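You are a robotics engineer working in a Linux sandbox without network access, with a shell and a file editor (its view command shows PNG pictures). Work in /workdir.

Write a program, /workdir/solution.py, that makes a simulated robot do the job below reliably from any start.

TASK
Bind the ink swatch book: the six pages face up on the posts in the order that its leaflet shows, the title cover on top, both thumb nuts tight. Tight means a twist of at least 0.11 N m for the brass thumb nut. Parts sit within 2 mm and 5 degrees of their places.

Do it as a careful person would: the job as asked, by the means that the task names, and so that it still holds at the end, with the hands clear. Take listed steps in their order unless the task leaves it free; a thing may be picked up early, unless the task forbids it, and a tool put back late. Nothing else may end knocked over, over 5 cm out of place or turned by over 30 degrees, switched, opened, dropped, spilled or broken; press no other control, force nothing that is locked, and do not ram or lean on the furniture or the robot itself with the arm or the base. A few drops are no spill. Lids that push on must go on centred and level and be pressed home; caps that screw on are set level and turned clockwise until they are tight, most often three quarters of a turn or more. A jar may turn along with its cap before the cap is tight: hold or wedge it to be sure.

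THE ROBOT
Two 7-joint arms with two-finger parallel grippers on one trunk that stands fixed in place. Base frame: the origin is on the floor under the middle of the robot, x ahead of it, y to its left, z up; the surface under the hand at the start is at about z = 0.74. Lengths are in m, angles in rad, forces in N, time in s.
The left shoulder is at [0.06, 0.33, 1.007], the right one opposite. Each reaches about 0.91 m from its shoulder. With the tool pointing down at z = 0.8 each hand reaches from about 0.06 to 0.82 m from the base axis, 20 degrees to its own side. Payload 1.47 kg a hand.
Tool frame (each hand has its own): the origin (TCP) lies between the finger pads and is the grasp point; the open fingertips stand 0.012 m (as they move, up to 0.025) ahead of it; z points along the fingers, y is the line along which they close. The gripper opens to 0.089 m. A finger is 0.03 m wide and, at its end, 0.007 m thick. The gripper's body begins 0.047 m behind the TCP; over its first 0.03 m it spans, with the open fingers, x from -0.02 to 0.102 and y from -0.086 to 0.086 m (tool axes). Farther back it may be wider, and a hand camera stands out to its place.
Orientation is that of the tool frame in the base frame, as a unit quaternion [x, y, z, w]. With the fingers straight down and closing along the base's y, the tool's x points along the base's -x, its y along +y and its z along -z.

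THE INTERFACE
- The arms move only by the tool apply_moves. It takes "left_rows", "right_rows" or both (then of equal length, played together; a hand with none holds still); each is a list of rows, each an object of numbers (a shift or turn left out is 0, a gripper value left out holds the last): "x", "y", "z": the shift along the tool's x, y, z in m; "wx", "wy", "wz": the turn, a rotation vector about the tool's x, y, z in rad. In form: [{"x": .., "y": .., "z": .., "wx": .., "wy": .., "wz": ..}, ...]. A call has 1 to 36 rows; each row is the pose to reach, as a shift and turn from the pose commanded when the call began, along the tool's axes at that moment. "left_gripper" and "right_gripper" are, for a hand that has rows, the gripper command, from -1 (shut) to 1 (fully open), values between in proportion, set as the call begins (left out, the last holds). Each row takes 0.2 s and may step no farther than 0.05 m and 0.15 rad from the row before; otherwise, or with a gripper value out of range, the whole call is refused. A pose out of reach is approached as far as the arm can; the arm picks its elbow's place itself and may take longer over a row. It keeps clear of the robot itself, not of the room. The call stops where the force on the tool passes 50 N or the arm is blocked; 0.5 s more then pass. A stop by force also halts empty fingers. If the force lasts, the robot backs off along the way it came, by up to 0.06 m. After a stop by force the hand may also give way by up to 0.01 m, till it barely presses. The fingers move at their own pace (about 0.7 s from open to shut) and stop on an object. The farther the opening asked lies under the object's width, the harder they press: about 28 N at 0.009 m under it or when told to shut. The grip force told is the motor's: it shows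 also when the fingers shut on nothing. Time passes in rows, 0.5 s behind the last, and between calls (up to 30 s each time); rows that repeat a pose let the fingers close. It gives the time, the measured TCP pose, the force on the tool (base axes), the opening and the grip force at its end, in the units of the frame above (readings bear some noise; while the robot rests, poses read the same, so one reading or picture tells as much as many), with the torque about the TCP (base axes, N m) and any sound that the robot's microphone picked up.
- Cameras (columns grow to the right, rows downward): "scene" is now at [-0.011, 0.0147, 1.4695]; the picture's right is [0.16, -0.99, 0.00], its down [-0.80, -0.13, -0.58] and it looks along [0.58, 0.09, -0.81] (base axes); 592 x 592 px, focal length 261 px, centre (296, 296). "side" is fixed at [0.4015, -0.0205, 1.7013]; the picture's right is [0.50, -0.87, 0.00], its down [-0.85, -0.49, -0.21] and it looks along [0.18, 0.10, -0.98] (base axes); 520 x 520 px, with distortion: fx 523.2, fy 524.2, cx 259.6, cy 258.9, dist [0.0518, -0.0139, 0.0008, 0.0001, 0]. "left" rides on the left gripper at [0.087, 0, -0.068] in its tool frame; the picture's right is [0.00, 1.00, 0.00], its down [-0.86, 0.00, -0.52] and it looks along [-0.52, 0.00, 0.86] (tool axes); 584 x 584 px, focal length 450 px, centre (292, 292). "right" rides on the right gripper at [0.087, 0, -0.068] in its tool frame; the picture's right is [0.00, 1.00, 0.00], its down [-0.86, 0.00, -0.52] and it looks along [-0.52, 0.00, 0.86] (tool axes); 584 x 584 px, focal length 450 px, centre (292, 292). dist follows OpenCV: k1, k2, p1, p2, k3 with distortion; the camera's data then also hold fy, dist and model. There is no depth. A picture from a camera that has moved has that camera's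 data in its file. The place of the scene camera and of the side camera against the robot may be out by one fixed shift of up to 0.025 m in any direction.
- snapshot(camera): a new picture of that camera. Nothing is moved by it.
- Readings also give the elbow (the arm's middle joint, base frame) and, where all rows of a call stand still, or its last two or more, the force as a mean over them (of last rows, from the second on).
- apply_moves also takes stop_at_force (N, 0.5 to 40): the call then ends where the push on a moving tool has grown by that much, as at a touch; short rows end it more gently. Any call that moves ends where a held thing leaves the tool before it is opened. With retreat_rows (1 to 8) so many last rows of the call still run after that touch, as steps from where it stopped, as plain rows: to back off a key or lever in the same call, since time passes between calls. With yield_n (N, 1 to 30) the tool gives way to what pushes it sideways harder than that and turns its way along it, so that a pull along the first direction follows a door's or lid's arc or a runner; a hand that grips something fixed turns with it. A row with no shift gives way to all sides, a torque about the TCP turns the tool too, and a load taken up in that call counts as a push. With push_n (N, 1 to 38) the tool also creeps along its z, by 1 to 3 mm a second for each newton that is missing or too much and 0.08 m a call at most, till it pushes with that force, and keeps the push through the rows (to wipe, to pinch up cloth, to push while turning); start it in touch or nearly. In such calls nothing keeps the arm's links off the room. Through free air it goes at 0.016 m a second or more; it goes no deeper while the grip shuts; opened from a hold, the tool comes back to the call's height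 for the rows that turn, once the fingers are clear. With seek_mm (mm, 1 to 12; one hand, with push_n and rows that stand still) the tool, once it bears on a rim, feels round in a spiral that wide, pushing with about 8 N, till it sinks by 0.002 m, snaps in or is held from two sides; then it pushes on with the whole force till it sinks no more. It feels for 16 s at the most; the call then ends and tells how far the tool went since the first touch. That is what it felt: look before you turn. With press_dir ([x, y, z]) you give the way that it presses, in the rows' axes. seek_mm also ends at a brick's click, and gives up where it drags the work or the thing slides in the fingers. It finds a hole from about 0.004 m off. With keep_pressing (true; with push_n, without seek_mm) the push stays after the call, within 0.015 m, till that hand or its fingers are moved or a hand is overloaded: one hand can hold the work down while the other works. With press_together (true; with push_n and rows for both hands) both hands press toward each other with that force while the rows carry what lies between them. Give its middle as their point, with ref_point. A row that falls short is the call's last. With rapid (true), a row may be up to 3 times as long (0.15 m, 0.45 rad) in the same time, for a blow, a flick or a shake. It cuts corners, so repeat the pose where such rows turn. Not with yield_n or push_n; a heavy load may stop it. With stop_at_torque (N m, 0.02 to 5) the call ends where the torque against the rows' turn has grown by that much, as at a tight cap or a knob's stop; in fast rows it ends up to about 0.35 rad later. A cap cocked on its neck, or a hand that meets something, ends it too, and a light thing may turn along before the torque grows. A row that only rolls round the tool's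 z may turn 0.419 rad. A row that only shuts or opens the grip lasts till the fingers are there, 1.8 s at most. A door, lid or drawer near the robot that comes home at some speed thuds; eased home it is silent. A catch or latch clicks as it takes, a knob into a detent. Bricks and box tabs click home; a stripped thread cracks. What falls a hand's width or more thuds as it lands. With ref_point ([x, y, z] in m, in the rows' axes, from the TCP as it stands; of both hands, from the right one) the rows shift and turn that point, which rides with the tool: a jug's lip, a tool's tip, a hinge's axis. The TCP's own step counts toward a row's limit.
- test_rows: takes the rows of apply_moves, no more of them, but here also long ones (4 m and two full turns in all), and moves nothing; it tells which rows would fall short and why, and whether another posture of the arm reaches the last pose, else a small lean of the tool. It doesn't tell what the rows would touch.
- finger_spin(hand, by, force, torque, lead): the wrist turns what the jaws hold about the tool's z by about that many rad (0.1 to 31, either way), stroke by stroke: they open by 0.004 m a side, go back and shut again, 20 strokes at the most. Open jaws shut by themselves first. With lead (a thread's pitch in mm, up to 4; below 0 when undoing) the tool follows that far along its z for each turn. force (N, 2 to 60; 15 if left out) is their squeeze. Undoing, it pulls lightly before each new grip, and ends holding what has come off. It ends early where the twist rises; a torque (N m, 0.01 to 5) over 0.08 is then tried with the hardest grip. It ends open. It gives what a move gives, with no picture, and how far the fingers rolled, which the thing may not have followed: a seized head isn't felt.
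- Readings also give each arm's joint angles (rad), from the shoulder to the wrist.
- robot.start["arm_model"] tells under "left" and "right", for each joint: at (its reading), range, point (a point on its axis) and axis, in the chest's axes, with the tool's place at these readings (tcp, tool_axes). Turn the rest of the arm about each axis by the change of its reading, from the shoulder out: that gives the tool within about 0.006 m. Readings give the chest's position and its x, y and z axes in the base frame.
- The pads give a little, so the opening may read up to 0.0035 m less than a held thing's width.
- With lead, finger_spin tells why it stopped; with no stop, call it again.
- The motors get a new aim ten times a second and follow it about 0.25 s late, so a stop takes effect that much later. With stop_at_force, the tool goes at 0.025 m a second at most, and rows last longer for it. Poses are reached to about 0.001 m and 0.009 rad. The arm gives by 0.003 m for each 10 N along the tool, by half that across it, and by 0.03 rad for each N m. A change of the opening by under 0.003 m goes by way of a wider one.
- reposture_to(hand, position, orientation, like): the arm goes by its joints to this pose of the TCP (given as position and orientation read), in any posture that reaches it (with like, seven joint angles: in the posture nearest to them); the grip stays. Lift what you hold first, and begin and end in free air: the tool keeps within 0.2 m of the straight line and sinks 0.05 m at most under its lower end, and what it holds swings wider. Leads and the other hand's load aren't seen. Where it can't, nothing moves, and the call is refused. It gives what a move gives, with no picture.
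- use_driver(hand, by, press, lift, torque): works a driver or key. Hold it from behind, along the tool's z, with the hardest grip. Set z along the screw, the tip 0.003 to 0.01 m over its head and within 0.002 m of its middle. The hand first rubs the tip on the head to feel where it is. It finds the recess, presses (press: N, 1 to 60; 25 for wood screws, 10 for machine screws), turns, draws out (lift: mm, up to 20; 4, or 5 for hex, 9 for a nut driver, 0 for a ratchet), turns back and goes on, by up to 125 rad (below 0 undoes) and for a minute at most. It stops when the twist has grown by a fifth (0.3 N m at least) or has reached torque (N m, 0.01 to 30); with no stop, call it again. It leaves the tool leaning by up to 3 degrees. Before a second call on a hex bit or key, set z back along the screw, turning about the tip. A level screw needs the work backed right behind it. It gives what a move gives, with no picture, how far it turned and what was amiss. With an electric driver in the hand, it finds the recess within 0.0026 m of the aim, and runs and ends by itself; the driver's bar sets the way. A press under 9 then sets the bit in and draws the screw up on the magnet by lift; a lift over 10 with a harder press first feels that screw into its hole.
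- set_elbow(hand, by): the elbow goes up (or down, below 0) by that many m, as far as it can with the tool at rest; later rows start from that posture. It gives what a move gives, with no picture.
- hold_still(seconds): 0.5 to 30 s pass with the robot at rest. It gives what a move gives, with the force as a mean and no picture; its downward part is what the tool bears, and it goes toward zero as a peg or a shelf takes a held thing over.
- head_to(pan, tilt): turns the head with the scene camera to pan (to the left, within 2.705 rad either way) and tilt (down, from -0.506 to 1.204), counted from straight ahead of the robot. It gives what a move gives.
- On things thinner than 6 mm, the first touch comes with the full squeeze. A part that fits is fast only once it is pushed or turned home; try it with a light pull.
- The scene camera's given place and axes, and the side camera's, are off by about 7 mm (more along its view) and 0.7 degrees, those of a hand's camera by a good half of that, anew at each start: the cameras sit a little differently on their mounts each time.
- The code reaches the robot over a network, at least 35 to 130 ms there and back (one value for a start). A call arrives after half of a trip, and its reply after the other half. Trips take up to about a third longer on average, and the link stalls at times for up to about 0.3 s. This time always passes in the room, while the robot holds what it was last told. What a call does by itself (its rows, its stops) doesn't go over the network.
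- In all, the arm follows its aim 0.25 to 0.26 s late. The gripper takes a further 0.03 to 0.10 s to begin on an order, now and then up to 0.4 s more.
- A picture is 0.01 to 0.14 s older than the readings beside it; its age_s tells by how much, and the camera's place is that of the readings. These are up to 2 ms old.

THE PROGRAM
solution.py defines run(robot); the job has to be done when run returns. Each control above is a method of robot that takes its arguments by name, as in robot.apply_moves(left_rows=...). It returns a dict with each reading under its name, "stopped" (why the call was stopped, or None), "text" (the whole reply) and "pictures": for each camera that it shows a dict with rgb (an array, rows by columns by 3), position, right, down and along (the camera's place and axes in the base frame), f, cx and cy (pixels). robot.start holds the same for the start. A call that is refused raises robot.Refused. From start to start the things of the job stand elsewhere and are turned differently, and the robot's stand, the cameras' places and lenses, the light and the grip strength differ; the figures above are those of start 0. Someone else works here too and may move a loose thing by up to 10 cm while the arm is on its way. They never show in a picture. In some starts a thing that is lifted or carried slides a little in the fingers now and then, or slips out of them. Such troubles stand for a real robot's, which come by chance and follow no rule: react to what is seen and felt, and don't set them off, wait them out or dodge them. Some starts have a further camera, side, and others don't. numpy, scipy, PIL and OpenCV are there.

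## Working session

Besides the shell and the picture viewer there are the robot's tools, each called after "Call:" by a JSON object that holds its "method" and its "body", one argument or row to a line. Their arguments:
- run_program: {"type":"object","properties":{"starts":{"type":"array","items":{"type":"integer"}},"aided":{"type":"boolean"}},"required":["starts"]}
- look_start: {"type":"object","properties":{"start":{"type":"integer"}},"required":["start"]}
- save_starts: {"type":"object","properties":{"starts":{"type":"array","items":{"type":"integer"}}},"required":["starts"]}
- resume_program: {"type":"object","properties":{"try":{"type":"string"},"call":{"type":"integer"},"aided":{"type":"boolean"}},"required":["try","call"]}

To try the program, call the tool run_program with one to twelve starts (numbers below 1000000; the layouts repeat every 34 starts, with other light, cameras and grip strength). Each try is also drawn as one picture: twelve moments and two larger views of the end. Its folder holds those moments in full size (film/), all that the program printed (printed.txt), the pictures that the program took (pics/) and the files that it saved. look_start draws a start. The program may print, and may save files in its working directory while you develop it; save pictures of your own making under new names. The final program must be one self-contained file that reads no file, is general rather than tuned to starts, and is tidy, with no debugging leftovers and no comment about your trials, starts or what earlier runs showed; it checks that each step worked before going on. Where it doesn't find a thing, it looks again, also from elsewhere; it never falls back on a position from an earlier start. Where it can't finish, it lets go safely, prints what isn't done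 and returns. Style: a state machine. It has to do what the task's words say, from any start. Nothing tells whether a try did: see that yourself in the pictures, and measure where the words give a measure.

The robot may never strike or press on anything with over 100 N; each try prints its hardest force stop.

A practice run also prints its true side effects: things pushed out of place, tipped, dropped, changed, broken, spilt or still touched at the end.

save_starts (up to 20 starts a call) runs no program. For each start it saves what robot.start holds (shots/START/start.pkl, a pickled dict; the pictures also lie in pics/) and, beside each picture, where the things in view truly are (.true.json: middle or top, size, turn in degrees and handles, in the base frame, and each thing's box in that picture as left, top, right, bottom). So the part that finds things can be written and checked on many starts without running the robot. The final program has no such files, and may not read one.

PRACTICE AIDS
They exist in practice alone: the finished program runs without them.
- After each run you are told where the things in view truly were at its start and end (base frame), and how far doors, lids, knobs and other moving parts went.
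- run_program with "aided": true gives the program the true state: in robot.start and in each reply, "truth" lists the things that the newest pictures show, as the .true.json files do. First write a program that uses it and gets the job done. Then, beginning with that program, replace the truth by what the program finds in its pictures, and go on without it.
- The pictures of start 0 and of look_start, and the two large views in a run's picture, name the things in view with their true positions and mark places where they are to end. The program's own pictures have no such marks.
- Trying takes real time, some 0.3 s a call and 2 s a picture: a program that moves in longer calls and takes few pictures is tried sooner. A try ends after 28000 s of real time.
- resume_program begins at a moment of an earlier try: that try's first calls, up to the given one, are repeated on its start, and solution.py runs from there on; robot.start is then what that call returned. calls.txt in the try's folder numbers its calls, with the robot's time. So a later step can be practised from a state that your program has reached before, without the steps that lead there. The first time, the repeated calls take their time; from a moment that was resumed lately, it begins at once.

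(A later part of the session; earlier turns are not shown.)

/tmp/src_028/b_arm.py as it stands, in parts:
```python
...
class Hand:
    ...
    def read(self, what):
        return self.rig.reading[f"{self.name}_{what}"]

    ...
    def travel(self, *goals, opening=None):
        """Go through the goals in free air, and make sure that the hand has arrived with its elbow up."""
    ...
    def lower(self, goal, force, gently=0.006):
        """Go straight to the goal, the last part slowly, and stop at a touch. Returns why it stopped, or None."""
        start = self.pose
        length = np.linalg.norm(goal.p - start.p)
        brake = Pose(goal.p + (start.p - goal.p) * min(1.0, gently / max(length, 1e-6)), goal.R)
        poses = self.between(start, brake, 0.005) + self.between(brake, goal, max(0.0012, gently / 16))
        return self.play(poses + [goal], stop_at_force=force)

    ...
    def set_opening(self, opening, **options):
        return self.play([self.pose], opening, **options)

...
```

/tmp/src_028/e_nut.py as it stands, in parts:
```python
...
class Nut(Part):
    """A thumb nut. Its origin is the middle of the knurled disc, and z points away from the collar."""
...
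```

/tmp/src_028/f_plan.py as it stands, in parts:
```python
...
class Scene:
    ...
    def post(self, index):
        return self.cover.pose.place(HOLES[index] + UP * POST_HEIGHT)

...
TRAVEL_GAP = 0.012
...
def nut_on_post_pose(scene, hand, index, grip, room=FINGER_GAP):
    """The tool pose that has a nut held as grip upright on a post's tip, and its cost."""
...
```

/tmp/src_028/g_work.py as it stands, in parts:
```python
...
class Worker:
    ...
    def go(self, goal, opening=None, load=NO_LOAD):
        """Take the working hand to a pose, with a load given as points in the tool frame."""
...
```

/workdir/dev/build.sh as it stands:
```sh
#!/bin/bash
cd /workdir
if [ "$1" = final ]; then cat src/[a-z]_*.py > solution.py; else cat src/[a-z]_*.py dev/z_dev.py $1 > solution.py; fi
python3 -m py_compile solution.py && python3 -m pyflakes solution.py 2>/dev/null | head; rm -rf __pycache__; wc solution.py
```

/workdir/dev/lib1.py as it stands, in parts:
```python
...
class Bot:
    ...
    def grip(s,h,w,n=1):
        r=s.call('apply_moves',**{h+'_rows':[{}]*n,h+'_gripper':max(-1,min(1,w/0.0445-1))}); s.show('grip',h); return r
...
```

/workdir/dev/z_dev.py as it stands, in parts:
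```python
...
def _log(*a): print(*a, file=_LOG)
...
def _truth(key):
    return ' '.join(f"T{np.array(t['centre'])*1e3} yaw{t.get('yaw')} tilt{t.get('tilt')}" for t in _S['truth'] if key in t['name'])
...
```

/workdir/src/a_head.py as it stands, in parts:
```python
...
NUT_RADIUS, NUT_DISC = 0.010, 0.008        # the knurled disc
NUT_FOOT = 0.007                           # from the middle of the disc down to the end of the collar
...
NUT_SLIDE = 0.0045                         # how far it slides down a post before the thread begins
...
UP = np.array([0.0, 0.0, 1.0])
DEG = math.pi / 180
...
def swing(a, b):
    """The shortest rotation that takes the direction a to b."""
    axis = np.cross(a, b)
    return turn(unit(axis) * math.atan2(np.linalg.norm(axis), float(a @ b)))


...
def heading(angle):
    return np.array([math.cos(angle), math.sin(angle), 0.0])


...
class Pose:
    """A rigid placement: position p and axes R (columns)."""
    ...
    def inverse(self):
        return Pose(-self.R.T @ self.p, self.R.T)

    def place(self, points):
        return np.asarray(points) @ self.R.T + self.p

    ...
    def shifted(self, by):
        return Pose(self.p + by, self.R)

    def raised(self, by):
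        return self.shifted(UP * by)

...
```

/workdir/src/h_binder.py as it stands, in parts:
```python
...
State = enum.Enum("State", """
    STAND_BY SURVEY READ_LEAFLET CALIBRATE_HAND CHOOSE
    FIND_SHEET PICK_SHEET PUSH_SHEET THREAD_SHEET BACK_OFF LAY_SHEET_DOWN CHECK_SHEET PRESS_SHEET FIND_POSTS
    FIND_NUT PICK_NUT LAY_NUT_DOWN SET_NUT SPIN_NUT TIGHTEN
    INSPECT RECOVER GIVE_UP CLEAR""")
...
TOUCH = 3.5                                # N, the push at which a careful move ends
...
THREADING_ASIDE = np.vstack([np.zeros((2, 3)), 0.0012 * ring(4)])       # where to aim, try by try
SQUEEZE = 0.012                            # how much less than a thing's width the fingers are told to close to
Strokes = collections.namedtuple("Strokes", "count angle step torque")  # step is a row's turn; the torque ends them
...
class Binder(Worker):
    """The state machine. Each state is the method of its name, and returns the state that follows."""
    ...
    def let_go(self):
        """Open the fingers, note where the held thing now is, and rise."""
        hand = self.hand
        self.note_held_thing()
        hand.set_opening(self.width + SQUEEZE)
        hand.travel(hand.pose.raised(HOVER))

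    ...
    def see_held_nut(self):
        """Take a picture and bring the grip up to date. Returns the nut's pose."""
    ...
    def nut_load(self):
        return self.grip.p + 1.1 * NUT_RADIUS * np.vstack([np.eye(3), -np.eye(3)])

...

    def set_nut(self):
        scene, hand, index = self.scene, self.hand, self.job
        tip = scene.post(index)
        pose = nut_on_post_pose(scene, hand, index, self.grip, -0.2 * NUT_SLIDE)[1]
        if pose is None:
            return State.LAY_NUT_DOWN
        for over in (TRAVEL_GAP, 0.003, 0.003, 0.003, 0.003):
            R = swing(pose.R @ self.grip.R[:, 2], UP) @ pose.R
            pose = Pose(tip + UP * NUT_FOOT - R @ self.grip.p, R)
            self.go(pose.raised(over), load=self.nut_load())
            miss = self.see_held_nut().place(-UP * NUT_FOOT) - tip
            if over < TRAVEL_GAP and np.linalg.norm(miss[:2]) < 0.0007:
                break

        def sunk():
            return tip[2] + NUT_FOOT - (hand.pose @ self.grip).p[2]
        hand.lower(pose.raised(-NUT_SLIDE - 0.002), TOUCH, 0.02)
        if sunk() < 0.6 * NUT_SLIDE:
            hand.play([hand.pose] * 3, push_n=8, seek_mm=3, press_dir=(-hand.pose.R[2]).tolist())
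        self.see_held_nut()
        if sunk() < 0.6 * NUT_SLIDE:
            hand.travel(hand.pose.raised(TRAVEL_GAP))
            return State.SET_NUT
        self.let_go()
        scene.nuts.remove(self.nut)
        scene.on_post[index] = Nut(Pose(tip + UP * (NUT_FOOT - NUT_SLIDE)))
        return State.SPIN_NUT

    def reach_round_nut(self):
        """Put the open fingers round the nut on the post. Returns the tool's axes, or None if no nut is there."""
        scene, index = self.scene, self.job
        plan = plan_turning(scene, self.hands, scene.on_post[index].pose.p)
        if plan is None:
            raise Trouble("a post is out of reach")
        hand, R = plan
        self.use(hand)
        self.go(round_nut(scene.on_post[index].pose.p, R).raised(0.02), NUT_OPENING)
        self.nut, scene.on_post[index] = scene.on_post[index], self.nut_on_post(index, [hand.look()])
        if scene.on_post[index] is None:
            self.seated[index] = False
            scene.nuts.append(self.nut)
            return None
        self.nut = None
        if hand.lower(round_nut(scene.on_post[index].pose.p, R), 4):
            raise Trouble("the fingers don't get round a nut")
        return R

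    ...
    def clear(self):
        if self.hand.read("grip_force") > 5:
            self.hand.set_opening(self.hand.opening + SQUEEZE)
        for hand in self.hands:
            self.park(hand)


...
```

```bash
cd /workdir; for s in 020_start231 020_start243 021_start290 022_start320 022_start324 022_start329 022_start335 024_start369 025_start379; do echo "=== $s"; grep -B6 -A12 -m1 "seek_mm" runs/$s/log.txt | grep -v '>>' | grep -E "apply_|best_nut|see_held|^[A-Z]" | sed -E 's/ el\[[^]]*\] q\[[^]]*\]//; s/T\[.*//; s/ss_dir.*\] //' | cut -c1-170 | head -11; done
```

```text
=== 020_start231
      see_held_nut: grip [-0.2 -0.1 21.5] axis [  -0.1    0.3 -100. ]
    c417 t824 apply_ r n2 [568.1  88.7 816. ] y-180 p-0 r0 o20.1 g28 F[ 0.2 -0.7 -0.7]  
      best_nut 0.0s: [567.7  88.6 794.5] tilt0.1 az-63 s0.92/0.69 
      see_held_nut: grip [-0.2 -0.1 21.5] axis [  -0.1    0.3 -100. ]
    c419 t826 apply_ r n11 [569.5  90.  810.8] y-180 p0 r0 o20.1 g28 F[-0.4 -0.5  0.6] t_force=3.5 STOP stopped in row 7 (right hand): the force on the tool changed by as
    c420 t838 apply_ r n3 [566.4  85.7 806.1] y-180 p0 r-1 o20.1 g28 F[-0.5  0.   0.9] push_n=8 seek_mm=3 eSTOP stopped in row 3 (right hand): it sank and bears again, or
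      best_nut 0.0s: [565.6  85.9 785.1] tilt1.0 az-82 s0.85/0.69 
      best_nut 0.1s: [566.3  85.9 786. ] tilt1.5 az-129 s0.94/0.69 
      see_held_nut: grip [-0.3 -0.  19.8] axis [  -2.     0.6 -100. ]
    c422 t839 apply_ r n1 [566.5  86.1 805.9] y-180 p0 r-1 o31.4 g0 F[-0.3  0.2  0.2] gripper=-0.28 
    c423 t840 apply_ r n2 [568.4  86.1 841.1] y-180 p0 r-1 o31.4 g0 F[-0.6  0.5  0. ]  
=== 020_start243
      see_held_nut: grip [-0.7 -0.  19.9] axis [  -0.4    0.4 -100. ]
    c450 t820 apply_ r n2 [616.3 -46.7 813. ] y-60 p0 r0 o20.0 g28 F[-0.5  0.1  0.9]  
      best_nut 0.0s: [616.8 -47.4 793.2] tilt0.1 az-158 s0.85/0.69 
      see_held_nut: grip [-0.7 -0.  19.9] axis [  -0.4    0.4 -100. ]
    c452 t822 apply_ r n10 [617.7 -46.1 807.1] y-60 p0 r0 o20.0 g28 F[-0.6 -0.2  1.8] t_force=3.5 STOP stopped in row 9 (right hand): the force on the tool changed by as 
    c453 t829 apply_ r n3 [614.5 -47.5 805.1] y-60 p0 r2 o20.0 g28 F[-1.6 -0.7  1.2] push_n=8 seek_mm=3 eSTOP stopped in row 3 (right hand): it sank and bears again, or i
      best_nut 0.0s: [615.3 -48.1 785.4] tilt1.3 az-147 s0.75/0.68 
      see_held_nut: grip [-0.7 -0.  19.9] axis [  -0.4    0.4 -100. ]
    c455 t830 apply_ r n1 [614.4 -47.4 805.1] y-60 p0 r1 o32.4 g0 F[ 0.5 -0.2  0. ] gripper=-0.28 
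    c456 t831 apply_ r n2 [613.6 -47.8 839.9] y-60 p0 r2 o32.4 g0 F[0. 0. 0.]  
SPIN_NUT 0 t831 c456 real1347
=== 021_start290
      see_held_nut: grip [ 0.3 -0.2 17.2] axis [   0.1    0.1 -100. ]
    c638 t1072 apply_ r n2 [618.5  37.1 810.8] y-60 p-0 r-0 o20.1 g26 F[-0.5  0.4 -0.7]  
      best_nut 0.0s: [618.2  37.1 793.5] tilt0.2 az24 s0.97/0.69 
      see_held_nut: grip [ 0.3 -0.2 17.2] axis [   0.1    0.1 -100. ]
    c640 t1074 apply_ r n11 [619.4  38.1 804.9] y-60 p0 r0 o20.1 g26 F[-0.7 -0.3  0.6] t_force=3.5 STOP stopped in row 8 (right hand): the force on the tool changed by as
    c641 t1080 apply_ r n3 [618.7  37.8 801.7] y-60 p0 r-0 o20.1 g26 F[ 0.5 -0.5  0.9] push_n=8 seek_mm=3 eSTOP stopped in row 3 (right hand): it sank and bears again, or
      best_nut 0.0s: [618.7  37.5 785.2] tilt0.3 az54 s0.92/0.67 
      see_held_nut: grip [ 0.3 -0.2 17.2] axis [   0.1    0.1 -100. ]
    c643 t1081 apply_ r n1 [618.8  37.8 801.7] y-60 p0 r-0 o31.8 g0 F[-0.1  0.  -0.7] gripper=-0.28 
    c644 t1082 apply_ r n2 [619.1  39.7 836.9] y-60 p-0 r-0 o31.8 g0 F[-0.4  0.2 -0.3]  
SPIN_NUT 1 t1082 c644 real1700
=== 022_start320
      see_held_nut: grip [-9.7 -0.1 21. ] axis [  7.9   0.2 -99.7]
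    c360 t562 apply_ r n2 [562.5 110.  815.2] y-60 p-5 r-0 o19.6 g28 F[-0.8 -0.7 -0.5]  
      best_nut 0.0s: [566.6 102.8 793.5] tilt0.3 az25 s0.94/0.70 
      see_held_nut: grip [-9.7 -0.1 21. ] axis [  7.9   0.2 -99.7]
    c362 t564 apply_ r n10 [562.5 110.4 809.4] y-60 p-5 r0 o19.6 g27 F[ 0.4 -1.3 -0.5] t_force=3.5 STOP stopped in row 8 (right hand): the force on the tool changed by as
    c363 t572 apply_ r n3 [561.4 107.6 806.8] y-60 p-5 r1 o19.6 g28 F[-0.8 -1.3  0.7] push_n=8 seek_mm=3 eSTOP stopped in row 3 (right hand): it sank and bears again, or 
      best_nut 0.0s: [565.9 100.9 785.3] tilt1.4 az-122 s1.00/0.71 
      see_held_nut: grip [-9.7 -0.1 21. ] axis [  7.9   0.2 -99.7]
    c365 t573 apply_ r n1 [561.4 107.7 806.7] y-60 p-5 r1 o32.0 g0 F[-0.2  0.3  0.1] gripper=-0.28 
    c366 t574 apply_ r n2 [562.6 107.9 842.1] y-60 p-5 r1 o32.0 g0 F[-0.2 -0.4 -1.2]  
SPIN_NUT 0 t574 c366 real650
=== 022_start324
      see_held_nut: grip [-4.7 -0.2 16.9] axis [  8.8  -0.3 -99.6]
    c339 t559 apply_ r n2 [618.  105.  810.5] y-75 p-5 r-0 o19.9 g27 F[ 0.  -0.4 -0.7]  
      best_nut 0.0s: [618.4 101.7 793.3] tilt0.3 az8 s0.82/0.68 
      see_held_nut: grip [-4.7 -0.2 16.9] axis [  8.8  -0.3 -99.6]
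    c341 t562 apply_ r n10 [618.5 104.8 805.5] y-75 p-5 r0 o19.9 g27 F[-1.8 -0.8 -0.1] t_force=3.5 STOP stopped in row 8 (right hand): the force on the tool changed by as
    c342 t569 apply_ r n3 [615.7 103.2 802.1] y-75 p-5 r0 o19.9 g26 F[-1.7 -0.4  1.6] push_n=8 seek_mm=3 eSTOP stopped in row 3 (right hand): it sank and bears again, or 
      best_nut 0.0s: [616.6  99.9 784.8] tilt0.5 az-133 s0.93/0.66 
      see_held_nut: grip [-4.7 -0.2 16.9] axis [  8.8  -0.3 -99.6]
    c344 t570 apply_ r n1 [615.7 103.2 801.9] y-75 p-5 r0 o32.2 g0 F[ 0.1 -1.4  1.2] gripper=-0.28 
    c345 t571 apply_ r n2 [617.4 102.6 835.5] y-75 p-5 r0 o32.2 g0 F[-0.3 -0.5  0.6]  
SPIN_NUT 0 t571 c345 real701
=== 022_start329
      see_held_nut: grip [-9.8  0.3 22.6] axis [ 26.5   0.2 -96.4]
    c549 t1021 apply_ r n2 [669.9  37.3 817.8] y150 p-15 r-0 o19.8 g28 F[-0.2  1.4  0.6]  
      best_nut 0.0s: [666.7  38.6 793.2] tilt0.3 az-102 s0.91/0.72 
      see_held_nut: grip [-9.8  0.3 22.6] axis [ 26.5   0.2 -96.4]
    c551 t1024 apply_ r n10 [670.9  37.2 813.8] y150 p-15 r0 o19.8 g28 F[0.1 0.2 0.9] t_force=3.5 STOP stopped in row 9 (right hand): the force on the tool changed by as 
    c552 t1038 apply_ r n3 [669.2  35.3 807.6] y150 p-15 r-2 o19.8 g28 F[ 0.1 -0.3  0.5] push_n=8 seek_mm=3 eSTOP stopped in row 3 (right hand): it sank and bears again, 
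      best_nut 0.0s: [665.6  38.  783.8] tilt1.6 az-108 s0.66/0.72 
      best_nut 0.1s: [666.3  37.5 786. ] tilt1.5 az-121 s0.97/0.71 
      see_held_nut: grip [-9.1  0.3 19.9] axis [ 25.9   0.1 -96.6]
    c554 t1040 apply_ r n1 [669.3  35.4 807.6] y150 p-15 r-2 o31.6 g0 F[-0.2  0.1 -0.5] gripper=-0.28 
    c555 t1041 apply_ r n2 [670.1  35.3 843.9] y150 p-15 r-2 o31.6 g0 F[ 0.  -0.4  0.4]  
=== 022_start335
      see_held_nut: grip [ 0.1  0.1 20.9] axis [   0.4    0.4 -100. ]
    c386 t650 apply_ l n2 [716.4 100.7 814.3] y-60 p-0 r0 o19.5 g23 F[ 0.7  0.3 -0.8]  
      best_nut 0.0s: [716.7 100.9 793.2] tilt0.2 az113 s0.85/0.68 
      see_held_nut: grip [ 0.1  0.1 20.9] axis [   0.4    0.4 -100. ]
    c388 t652 apply_ l n10 [717.7 101.9 808.4] y-60 p-0 r0 o19.5 g23 F[-1.2 -0.6  0.9] t_force=3.5 STOP stopped in row 9 (left hand): the force on the tool changed by as 
    c389 t670 apply_ l n3 [715.8 100.9 803.7] y-61 p0 r1 o19.5 g22 F[2.2 1.2 7.6] push_n=8 seek_mm=3 e
      best_nut 0.0s: [716.3 100.5 783.6] tilt0.6 az178 s0.37/0.67 
      best_nut 0.1s: [715.8 101.  785.1] tilt0.4 az-162 s0.80/0.66 
      see_held_nut: grip [ 0.1  0.1 18.7] axis [  -0.1    0.6 -100. ]
    c391 t671 apply_ l n1 [715.7 101.  803.9] y-61 p0 r1 o31.7 g0 F[-0.6 -0.9  0. ] gripper=-0.28 
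    c392 t672 apply_ l n2 [713.1 101.3 831.7] y-61 p-0 r0 o31.7 g0 F[-0.3  0.1  0.1]  
=== 024_start369
      see_held_nut: grip [-9.8  0.  24.3] axis [ 17.4  -0.2 -98.5]
    c540 t1124 apply_ l n2 [724.5  38.3 819.7] y180 p-10 r-0 o19.4 g28 F[ 0.6  0.1 -0.4]  
      best_nut 0.0s: [719.4  38.7 794. ] tilt0.0 az87 s0.91/0.72 
      see_held_nut: grip [-9.8  0.  24.3] axis [ 17.4  -0.2 -98.5]
    c542 t1126 apply_ l n11 [724.   37.9 813.8] y-180 p-10 r-0 o19.4 g28 F[-0.6  0.   0.1] t_force=3.5 STOP stopped in row 9 (left hand): the force on the tool changed by
    c543 t1144 apply_ l n3 [726.   38.4 809.6] y180 p-11 r0 o19.4 g28 F[-0.9  3.3  7.3] push_n=8 seek_mm=3 e
      best_nut 0.0s: [720.7  38.3 783.8] tilt0.5 az162 s0.17/0.72 
      best_nut 0.1s: [720.7  38.1 787.8] tilt0.5 az169 s0.84/0.69 
      see_held_nut: grip [-9.1  0.  20.4] axis [ 17.4  -0.1 -98.5]
    c545 t1145 apply_ l n1 [726.   38.4 809.6] y180 p-11 r0 o32.0 g0 F[ 0.2  0.6 -0.1] gripper=-0.28 
    c546 t1147 apply_ l n2 [723.6  36.3 836.9] y179 p-10 r0 o32.0 g0 F[-0.8 -0.3  0.6]  
=== 025_start379
      see_held_nut: grip [-1.2 -0.2 18.4] axis [   0.4    0.2 -100. ]
    c342 t632 apply_ r n2 [ 616.3 -110.3  812. ] y-60 p-0 r0 o20.1 g28 F[ 0.2 -0.5 -0.5]  
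      best_nut 0.0s: [ 616.8 -111.4  793.2] tilt0.0 az-85 s0.92/0.69 
      see_held_nut: grip [-1.2 -0.2 18.4] axis [   0.4    0.2 -100. ]
    c344 t634 apply_ r n10 [ 615.9 -109.3  806.3] y-60 p-0 r0 o20.1 g27 F[-0.7 -2.   1.1] t_force=3.5 STOP stopped in row 7 (right hand): the force on the tool changed by
    c345 t639 apply_ r n3 [ 615.8 -109.7  803.2] y-60 p0 r-0 o20.1 g28 F[-0.8 -2.   0.4] push_n=8 seek_mm=3 eSTOP stopped in row 3 (right hand): it sank and bears again, 
      best_nut 0.0s: [ 616.5 -111.3  785.5] tilt0.5 az62 s0.83/0.70 
      see_held_nut: grip [-1.2 -0.2 18.4] axis [   0.4    0.2 -100. ]
    c347 t640 apply_ r n1 [ 615.7 -109.6  803.3] y-60 p0 r-0 o31.6 g0 F[-0.6  0.   0.3] gripper=-0.28 
    c348 t641 apply_ r n2 [ 614.7 -110.   842.3] y-60 p0 r-0 o31.6 g0 F[-1.1 -0.6  0.3]  
SPIN_NUT 1 t641 c348 real561
```

```bash
cd /workdir; grep -n "HARDLY_MOVED\|^SHIFTED\|^ON_A_LEVEL" src/*.py; sed -n '/^class Cover/,/^def leaflet_foot/p' src/d_sheet.py | head -90; sed -n '/^class Scene/,/def effort/p' src/f_plan.py; sed -n '/^def nut_on_post_pose/,/^def plan_nut_grasp/p' src/f_plan.py | head -60
python3 - <<'E'
import glob,re,collections
c=collections.Counter(); m=collections.Counter()
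for f in glob.glob('/workdir/runs/02[0-7]_*/log.txt'):
    st=None
    for l in open(f):
        if re.match(r'[A-Z_]+ ',l): st=l.split()[0]
        if st=='SET_NUT' and 't_force=3.5' in l: c['STOP' in l]+=1
        if st=='PICK_NUT' and 'measure_cover' in l:
            m['None' in l]+=1
            if 'None' in l: print(f)
print(c,m)
E
```

```text
src/d_sheet.py:4:ON_A_LEVEL = (0.02, 0.02, 0.02, 0.0005, 0.0005, 0.3)
src/d_sheet.py:5:SHIFTED = (0.003, 0.003, 0.0001, 0.0001, 0.0001, 0.03)
src/d_sheet.py:6:HARDLY_MOVED = (0.0003, 0.0003, 0.0001, 0.0001, 0.0001, 0.01)
src/h_binder.py:379:            scene.cover = self.measure_cover(scene.cover.pose, HARDLY_MOVED, scene.stack) or scene.cover
class Scene:
    """Where everything is, as far as it is known."""

    def __init__(self):
        self.cover = None
        self.board = None
        self.leaflet_foot = 0.0
        self.risers = {}                   # by the name of the sheet that was laid out on each
        self.sheets = {}                   # the loose ones, by name
        self.bound = []                    # the names of those on the posts
        self.nuts = []                     # the loose ones
        self.on_post = [None, None]        # the nut that sits on each post

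    def set_board(self, cover):
        """Place the board by the back cover in its nest."""
        self.cover = cover
        self.board = level(cover.pose.place([0, BOARD_OFFSET, -COVER_SIZE[2]]), cover.pose.yaw)

    def put_riser_under(self, sheet):
        self.risers[sheet.name] = level([*sheet.pose.p[:2], self.board.p[2] + RISER_SIZE[2]], sheet.pose.yaw)

    def threaded(self, sheet):
        """Whether the posts are in both holes of a sheet, if only with their tips."""
        off = sheet.pose.place(HOLES) - [self.post(0), self.post(1)]
        return np.linalg.norm(off[:, :2], axis=1).max() < HOLE_RADIUS and off[:, 2].max() < 0.004

    def nuts_near(self, place, radius):
        return [nut for nut in self.nuts if np.linalg.norm((nut.pose.p - place)[:2]) < radius]

    def post_under(self, nut):
        """The index of the post that a nut sits on, or None."""
        return next((index for index in (0, 1) if np.linalg.norm((nut.pose.p - self.post(index))[:2]) < 0.006
                     and (self.on_post[index] or slope(nut.axis) < 12 * DEG)), None)

    @property
    def stack(self):
        return sum(sheet_size(name)[2] for name in self.bound)

    @property
    def post_top(self):
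        return self.cover.pose.p[2] + POST_HEIGHT

    def post(self, index):
        return self.cover.pose.place(HOLES[index] + UP * POST_HEIGHT)

    def seat(self, name):
        """Where this sheet belongs if it is the next one on the stack."""
        return self.cover.pose.raised(self.stack + sheet_size(name)[2])

    def leaflet(self, lean):
        """A plane through the leaflet's foot, leaning back by that much: x to the right, y up along it."""
        return self.board @ Pose([0, self.leaflet_foot, -BOARD_SIZE[2]], turn([math.pi / 2 - lean, 0, 0]))

    def solids(self):
        """Everything that stands on the table: its owner, the middle of its top, its length and its width."""
        yield "board", self.board, BOARD_SIZE
        yield "leaflet", self.leaflet(LEAFLET_LEAN - 5 * DEG) @ Pose([0, 0.17, 0]), (1.0, 0.34)
        yield "nest", self.cover.pose, np.add(COVER_SIZE, 2 * NEST_WALL)
        yield "stack", self.cover.pose.raised(self.stack), np.add(PAGE_SIZE, 2 * BOOK_MARGIN)
        for riser in self.risers.values():
            yield "riser", riser, RISER_SIZE
        for sheet in self.sheets.values():
            yield sheet.name, sheet.pose, sheet.size
        for index, nut in enumerate(self.on_post):
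            yield index, level(self.post(index) + UP * BOOK_MARGIN), (2 * (POST_RADIUS + BOOK_MARGIN),) * 2
            if nut:
                yield index, level(nut.pose.p + UP * NUT_DISC / 2), (2 * NUT_RADIUS,) * 2
        for nut in self.nuts:
            yield nut, level(nut.pose.p + UP * NUT_RADIUS), (2.2 * NUT_RADIUS,) * 2

    def heights(self, points, without=None):
        """How far each point is above what lies under it."""
        heights = points[..., 2] - self.board.p[2] + BOARD_SIZE[2]
        for owner, top, size in self.solids():
            if owner != without:
                local = top.local(points)
                over = (np.abs(local[..., 0]) < size[0] / 2 + 0.001) & (np.abs(local[..., 1]) < size[1] / 2 + 0.001)
                heights = np.where(over, np.minimum(heights, local[..., 2]), heights)
        return heights

    def room(self, pose, openings, without=None):
        """How far a hand could sink from this pose before it meets something; its body keeps a margin."""
        fingers = np.vstack([finger_points(opening) for opening in openings])
        heights = self.heights(pose.place(np.vstack([fingers, BODY_POINTS])), without)
        return min(heights[:len(fingers)].min(), heights[len(fingers):].min() - 0.006)

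    def aside(self, point):
        """How far a point is to the side of the board's middle."""
        return abs(self.board.local(point)[0])

    def effort(self, hand, pose):
def nut_on_post_pose(scene, hand, index, grip, room=FINGER_GAP):
    """The tool pose that has a nut held as grip upright on a post's tip, and its cost."""
    pitch = upright_pitch(grip.R[:, 2])
    best = math.inf, None
    for yaw in np.arange(0, 360, 15) * DEG:
        R = downward(yaw, pitch)
        R = swing(R @ grip.R[:, 2], UP) @ R
        pose = Pose(scene.post(index) + UP * NUT_FOOT - R @ grip.p, R)
        if scene.room(pose.raised(-NUT_SLIDE), (2 * NUT_RADIUS, NUT_OPENING), index) > room:
            cost = scene.effort(hand, pose) + 0.08 * np.linalg.norm(turn_vector(hand.pose.R.T @ R))
            best = min(best, (cost, pose), key=lambda item: item[0])
    return best


def nut_rest_pose(scene, hand, grip, pitch):
    """The tool pose of that pitch that sets a nut held as grip down on a free spot, and its cost."""
    def assess(spot, R):
        pose = Pose(spot + UP * nut_height(slope(R @ grip.R[:, 2])) - R @ grip.p, R)
        lack = 0.0005 - scene.room(pose, (2 * NUT_RADIUS, NUT_OPENING))
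        if lack > 0.002:
            return math.inf, None
        pose = pose.raised(max(lack, 0))
        cost = scene.effort(hand, pose)
        return cost, (cost, pose)

    easy = hand.kinematics.shoulder[:2] * [1, 0.5] + [0.46, 0]
    spots = sorted(scene.free_spots(0.04), key=lambda spot: np.linalg.norm(spot[:2] - easy))[:60:5]
    options = [(2 * np.linalg.norm(spot[:2] - easy), spot, downward(yaw * DEG, pitch))
               for spot in spots for yaw in range(0, 360, 30)]
    return cheapest(options, assess) or (math.inf, None)


def plan_nut_grasp(scene, nut, hands, index, failed):
Counter({True: 91, False: 26}) Counter({False: 241})
```

```bash
cd /workdir; grep -n "def \|^class " src/d_sheet.py; sed -n '/^class BackCover/,/^def read_leaflet/p;/^def refit_cover/,/^$/p' src/d_sheet.py | head -110; python3 - <<'E'
import glob,re,collections
import numpy as np
rows=[]
for f in sorted(glob.glob('/workdir/runs/02[0-7]_*/log.txt')):
    L=open(f).read().split('\n'); st=None
    for i,l in enumerate(L):
        if re.match(r'[A-Z_]+ ',l): st=l.split()[0]
        if st=='SET_NUT' and 't_force=3.5' in l:
            def nut(x):
                m=re.search(r'best_nut \S+ \[([^]]*)\]',x); return m and np.array(m.group(1).split(),float)
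            a=next((nut(x) for x in L[i::-1] if nut(x) is not None),None)
            j=next((k for k in range(i,len(L)) if 'see_held_nut' in L[k] or re.match(r'[A-Z_]+ ',L[k])),None)
            b=nut(L[j-1])
            F=re.search(r' F\[([^]]*)\]',l).group(1)
            if b is not None and not any('seek' in x for x in L[i:j]): rows.append((('STOP' in l),*(b-a),b[2],*map(float,F.split())))
R=np.array(rows); np.set_printoptions(precision=1,suppress=True,linewidth=200)
for s in (0,1):
    r=R[R[:,0]==s]; print(s,len(r)); print(' lateral',np.percentile(np.hypot(r[:,1],r[:,2]),[5,50,90,100]),' dz',np.percentile(r[:,3],[0,5,50,95,100]),' z',np.percentile(r[:,4],[0,5,50,95,100]),'Fz',np.percentile(r[:,7],[0,5,50,95,100]))
E
```

```text
12:def hue_and_saturation(rgb):
17:def nearest_ink(rgb):
25:class Sheet(Part):
28:    def __init__(self, name, pose, slack=ANYHOW):
39:    def edges(self, eye):
42:    def colour(self, view, x0, y0, x1, y1):
47:    def read_name(self, view):
59:def refit_sheet(name, guess, views, in_view=0.55):
76:def find_sheets(view, planes, extent, names=(*INKS, TITLE)):
96:class PostCover(Part):
99:    def __init__(self, pose, slack, stack=0.0, bare=(True, True)):
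105:    def edges(self, eye):
120:def refit_cover(guess, views, slack, stack, bare=(True, True)):
134:def cover_level(sheets):
139:def find_cover(view, plane, extent):
155:def largest_patch(mask, clear):
164:def read_leaflet(view, plane):
190:def leaflet_foot(views, board):
def refit_cover(guess, views, slack, stack, bare=(True, True)):
    """The best fit of the back cover and its posts near a guessed pose."""
    best = None
    for shift in [np.zeros(3), *0.003 * ring(6), *0.006 * ring(12)]:
        cover = PostCover(guess, slack, stack, bare)
        cover.pose = guess.shifted(shift)
        fit([cover], views, (5, 3, 2, 2))
        if best is None or cover.support > best.support + 0.03:
            best = cover
        if best.support > 0.88:
            break
    return best

0 26
 lateral [0.3 0.6 1.1 1.2]  dz [-8.8 -8.6 -7.4 -6.9 -5.8]  z [783.7 784.6 785.6 786.5 786.9] Fz [0.2 0.2 1.6 2.8 2.8]
1 80
 lateral [0.3 0.7 1.1 1.8]  dz [-9.1 -8.5 -7.4 -6.4 -5.6]  z [783.4 784.4 785.6 786.8 787.6] Fz [-1.9 -0.4  0.4  1.3  1.7]
```

```bash
cd /workdir; sed -n 96,133p src/d_sheet.py; grep -n "TRAVEL_GAP =\|NUT_OPENING =\|FINGER_GAP =" src/*.py; sed -n '/^def round_nut/,/^$/p' src/f_plan.py
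python3 - <<'E'
p='/workdir/src/h_binder.py'; s=open(p).read()
a=s.index("    def set_nut(self):"); b=s.index("    def reach_round_nut(self):")
s=s[:a]+'''    def set_nut(self):
        """Lower the nut on to its post. It is never dragged sideways there, for the book lies loose in its nest."""
        scene, hand, index = self.scene, self.hand, self.job
        tries = self.lately[State.SET_NUT]
        tip = scene.post(index) + THREADING_ASIDE[tries % len(THREADING_ASIDE)]
        pose = nut_on_post_pose(scene, hand, index, self.grip, -0.2 * NUT_SLIDE)[1]
        if pose is None:
            return State.LAY_NUT_DOWN
        for over in (TRAVEL_GAP, 0.003, 0.003, 0.003, 0.003):
            R = swing(pose.R @ self.grip.R[:, 2], UP) @ pose.R
            pose = Pose(tip + UP * NUT_FOOT - R @ self.grip.p, R)
            self.go(pose.raised(over), load=self.nut_load())
            miss = self.see_held_nut().place(-UP * NUT_FOOT) - tip
            if over < TRAVEL_GAP and np.linalg.norm(miss[:2]) < 0.0007:
                break
        borne = hand.lower(pose.raised(-2 * NUT_SLIDE), TOUCH, 0.02)
        sunk = tip[2] + NUT_FOOT - self.see_held_nut().p[2]
        if borne and sunk > NUT_CAUGHT:
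            self.let_go()
            scene.nuts.remove(self.nut)
            scene.on_post[index] = Nut(Pose(scene.post(index) + UP * (NUT_FOOT - NUT_SLIDE)))
            return State.SPIN_NUT
        hand.travel(hand.pose.raised(TRAVEL_GAP))
        if borne and tries < len(THREADING_ASIDE):
            return State.SET_NUT
        self.posts_seen_by = None
        return State.LAY_NUT_DOWN

'''+s[b:]
s=s.replace('''SQUEEZE = 0.012 ''','''NUT_CAUGHT = 0.0013                        # so far down a post, a nut slides on by itself
SQUEEZE = 0.012 ''')
open(p,'w').write(s)
E
cat > dev/t_bias.py <<'E'

# ---- experiment: set each nut several times with a wrong idea of the post's place
_X = dict(k=0, seed=None)
_BIAS = (1.5, 2.0, 2.5, 3.0, 4.0)
_set = Binder.set_nut
def _set2(self):
    sc = self.scene
    if _X['seed'] is None: _X['seed'] = np.random.default_rng(int(abs(sc.cover.pose.p[0] * 1e7))); _X['dir'] = _X['seed'].uniform(0, 6.28)
    k = _X['k']
    b = _BIAS[k] * 1e-3 * heading(_X['dir']) if k < len(_BIAS) and self.job == 1 else np.zeros(3)
    true = sc.cover.pose
    sc.cover.pose = true.shifted(b)
    try: r = _set(self)
    finally: sc.cover.pose = true
    _log(f"  XP bias {np.linalg.norm(b)*1e3:.1f} dir {_X['dir']/DEG:.0f} try {self.lately[State.SET_NUT]} tip {sc.post(self.job)*1e3} -> {r.name} | {_truth('post')} | {_truth('nut')}")
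    if r is State.LAY_NUT_DOWN and self.job == 1: _X['k'] += 1
    if r is State.SPIN_NUT and self.job == 1 and k < len(_BIAS):
        _X['k'] += 1; _X['dir'] = _X['seed'].uniform(0, 6.28)
        sc.on_post[1] = Nut(Pose(sc.post(1) + UP * (NUT_FOOT - NUT_SLIDE)))
        if self.reach_round_nut() is None:
            _log(f"  XR lost | {_truth('post')} | {_truth('nut')}"); return State.FIND_NUT
        _log(f"  XR on post {(sc.on_post[1].pose.p - sc.post(1))*1e3} | {_truth('post')} | {_truth('nut')}")
        h = self.hand
        h.set_opening(2 * NUT_RADIUS - SQUEEZE); self.width = 2 * NUT_RADIUS
        self.grip = h.pose.inverse() @ Pose(sc.on_post[1].pose.p); sc.on_post[1] = None; self.rest_pitch = None
        h.travel(h.pose.raised(0.02)); self.lately.clear()
        return State.SET_NUT
    return r
Binder.set_nut = _set2
E
dev/build.sh dev/t_bias.py
```

```text
class PostCover(Part):
    """The back cover in its nest, with a stack of some height on it. Its frame is like a sheet's."""

    def __init__(self, pose, slack, stack=0.0, bare=(True, True)):
        super().__init__(pose, slack)
        self.stack, self.holes = stack, HOLES[list(bare)]
        x, y = COVER_SIZE[0] / 2, COVER_SIZE[1] / 2
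        self.outline = box_edges(-x, -y, x, y, DIFFERENT, OUTLINE, corner=NEST_ARM - NEST_WALL + 0.002)

    def edges(self, eye):
        edges = self.outline.silhouette(eye, COVER_SIZE[2])
        if self.stack:
            edges = edges[edges.facing(eye)]
        for hole in self.holes:
            foot = hole + UP * self.stack
            tip = ring_edges(hole + UP * POST_HEIGHT, POST_TIP_RADIUS, 12, DIFFERENT, METAL)
            edges += wall_edges(foot + UP * 0.001, POST_HEIGHT - self.stack - 0.003, POST_RADIUS, eye, DIFFERENT, METAL)
            edges += tip[~tip.facing(eye)]
            if not self.stack:
                base = ring_edges(foot, POST_RADIUS, 12, DARKER, METAL)
                edges += base[base.facing(eye)]
        return edges


def refit_cover(guess, views, slack, stack, bare=(True, True)):
    """The best fit of the back cover and its posts near a guessed pose."""
    best = None
    for shift in [np.zeros(3), *0.003 * ring(6), *0.006 * ring(12)]:
        cover = PostCover(guess, slack, stack, bare)
        cover.pose = guess.shifted(shift)
        fit([cover], views, (5, 3, 2, 2))
        if best is None or cover.support > best.support + 0.03:
            best = cover
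        if best.support > 0.88:
            break
    return best


src/f_plan.py:123:FINGER_GAP = 0.0012                        # the least room left under the fingertips
src/f_plan.py:126:TRAVEL_GAP = 0.012
src/f_plan.py:128:NUT_OPENING = 2 * NUT_RADIUS + 0.010
def round_nut(middle, R, angle=0.0):
    """The tool pose with these axes, swung about the vertical by the angle, with the fingers round an upright nut."""
    depth = SPIN_DEPTH - FINGER_WIDTH / 2 * abs(R[2, 0])
    R = turn(UP * angle) @ R
    return Pose(middle - R[:, 2] * (tip_reach(2 * NUT_RADIUS) - depth), R)

  2387  14212 120926 solution.py
```

```bash
cd /workdir; sed -i 's/THREADING_ASIDE\[tries % len(THREADING_ASIDE)\]/THREADING_ASIDE[(tries - 1) % len(THREADING_ASIDE)]/' src/h_binder.py; echo "MOST_TRIES = 60" >> dev/t_bias.py; dev/build.sh dev/t_bias.py
```

```text
  2388  14217 120948 solution.py
```

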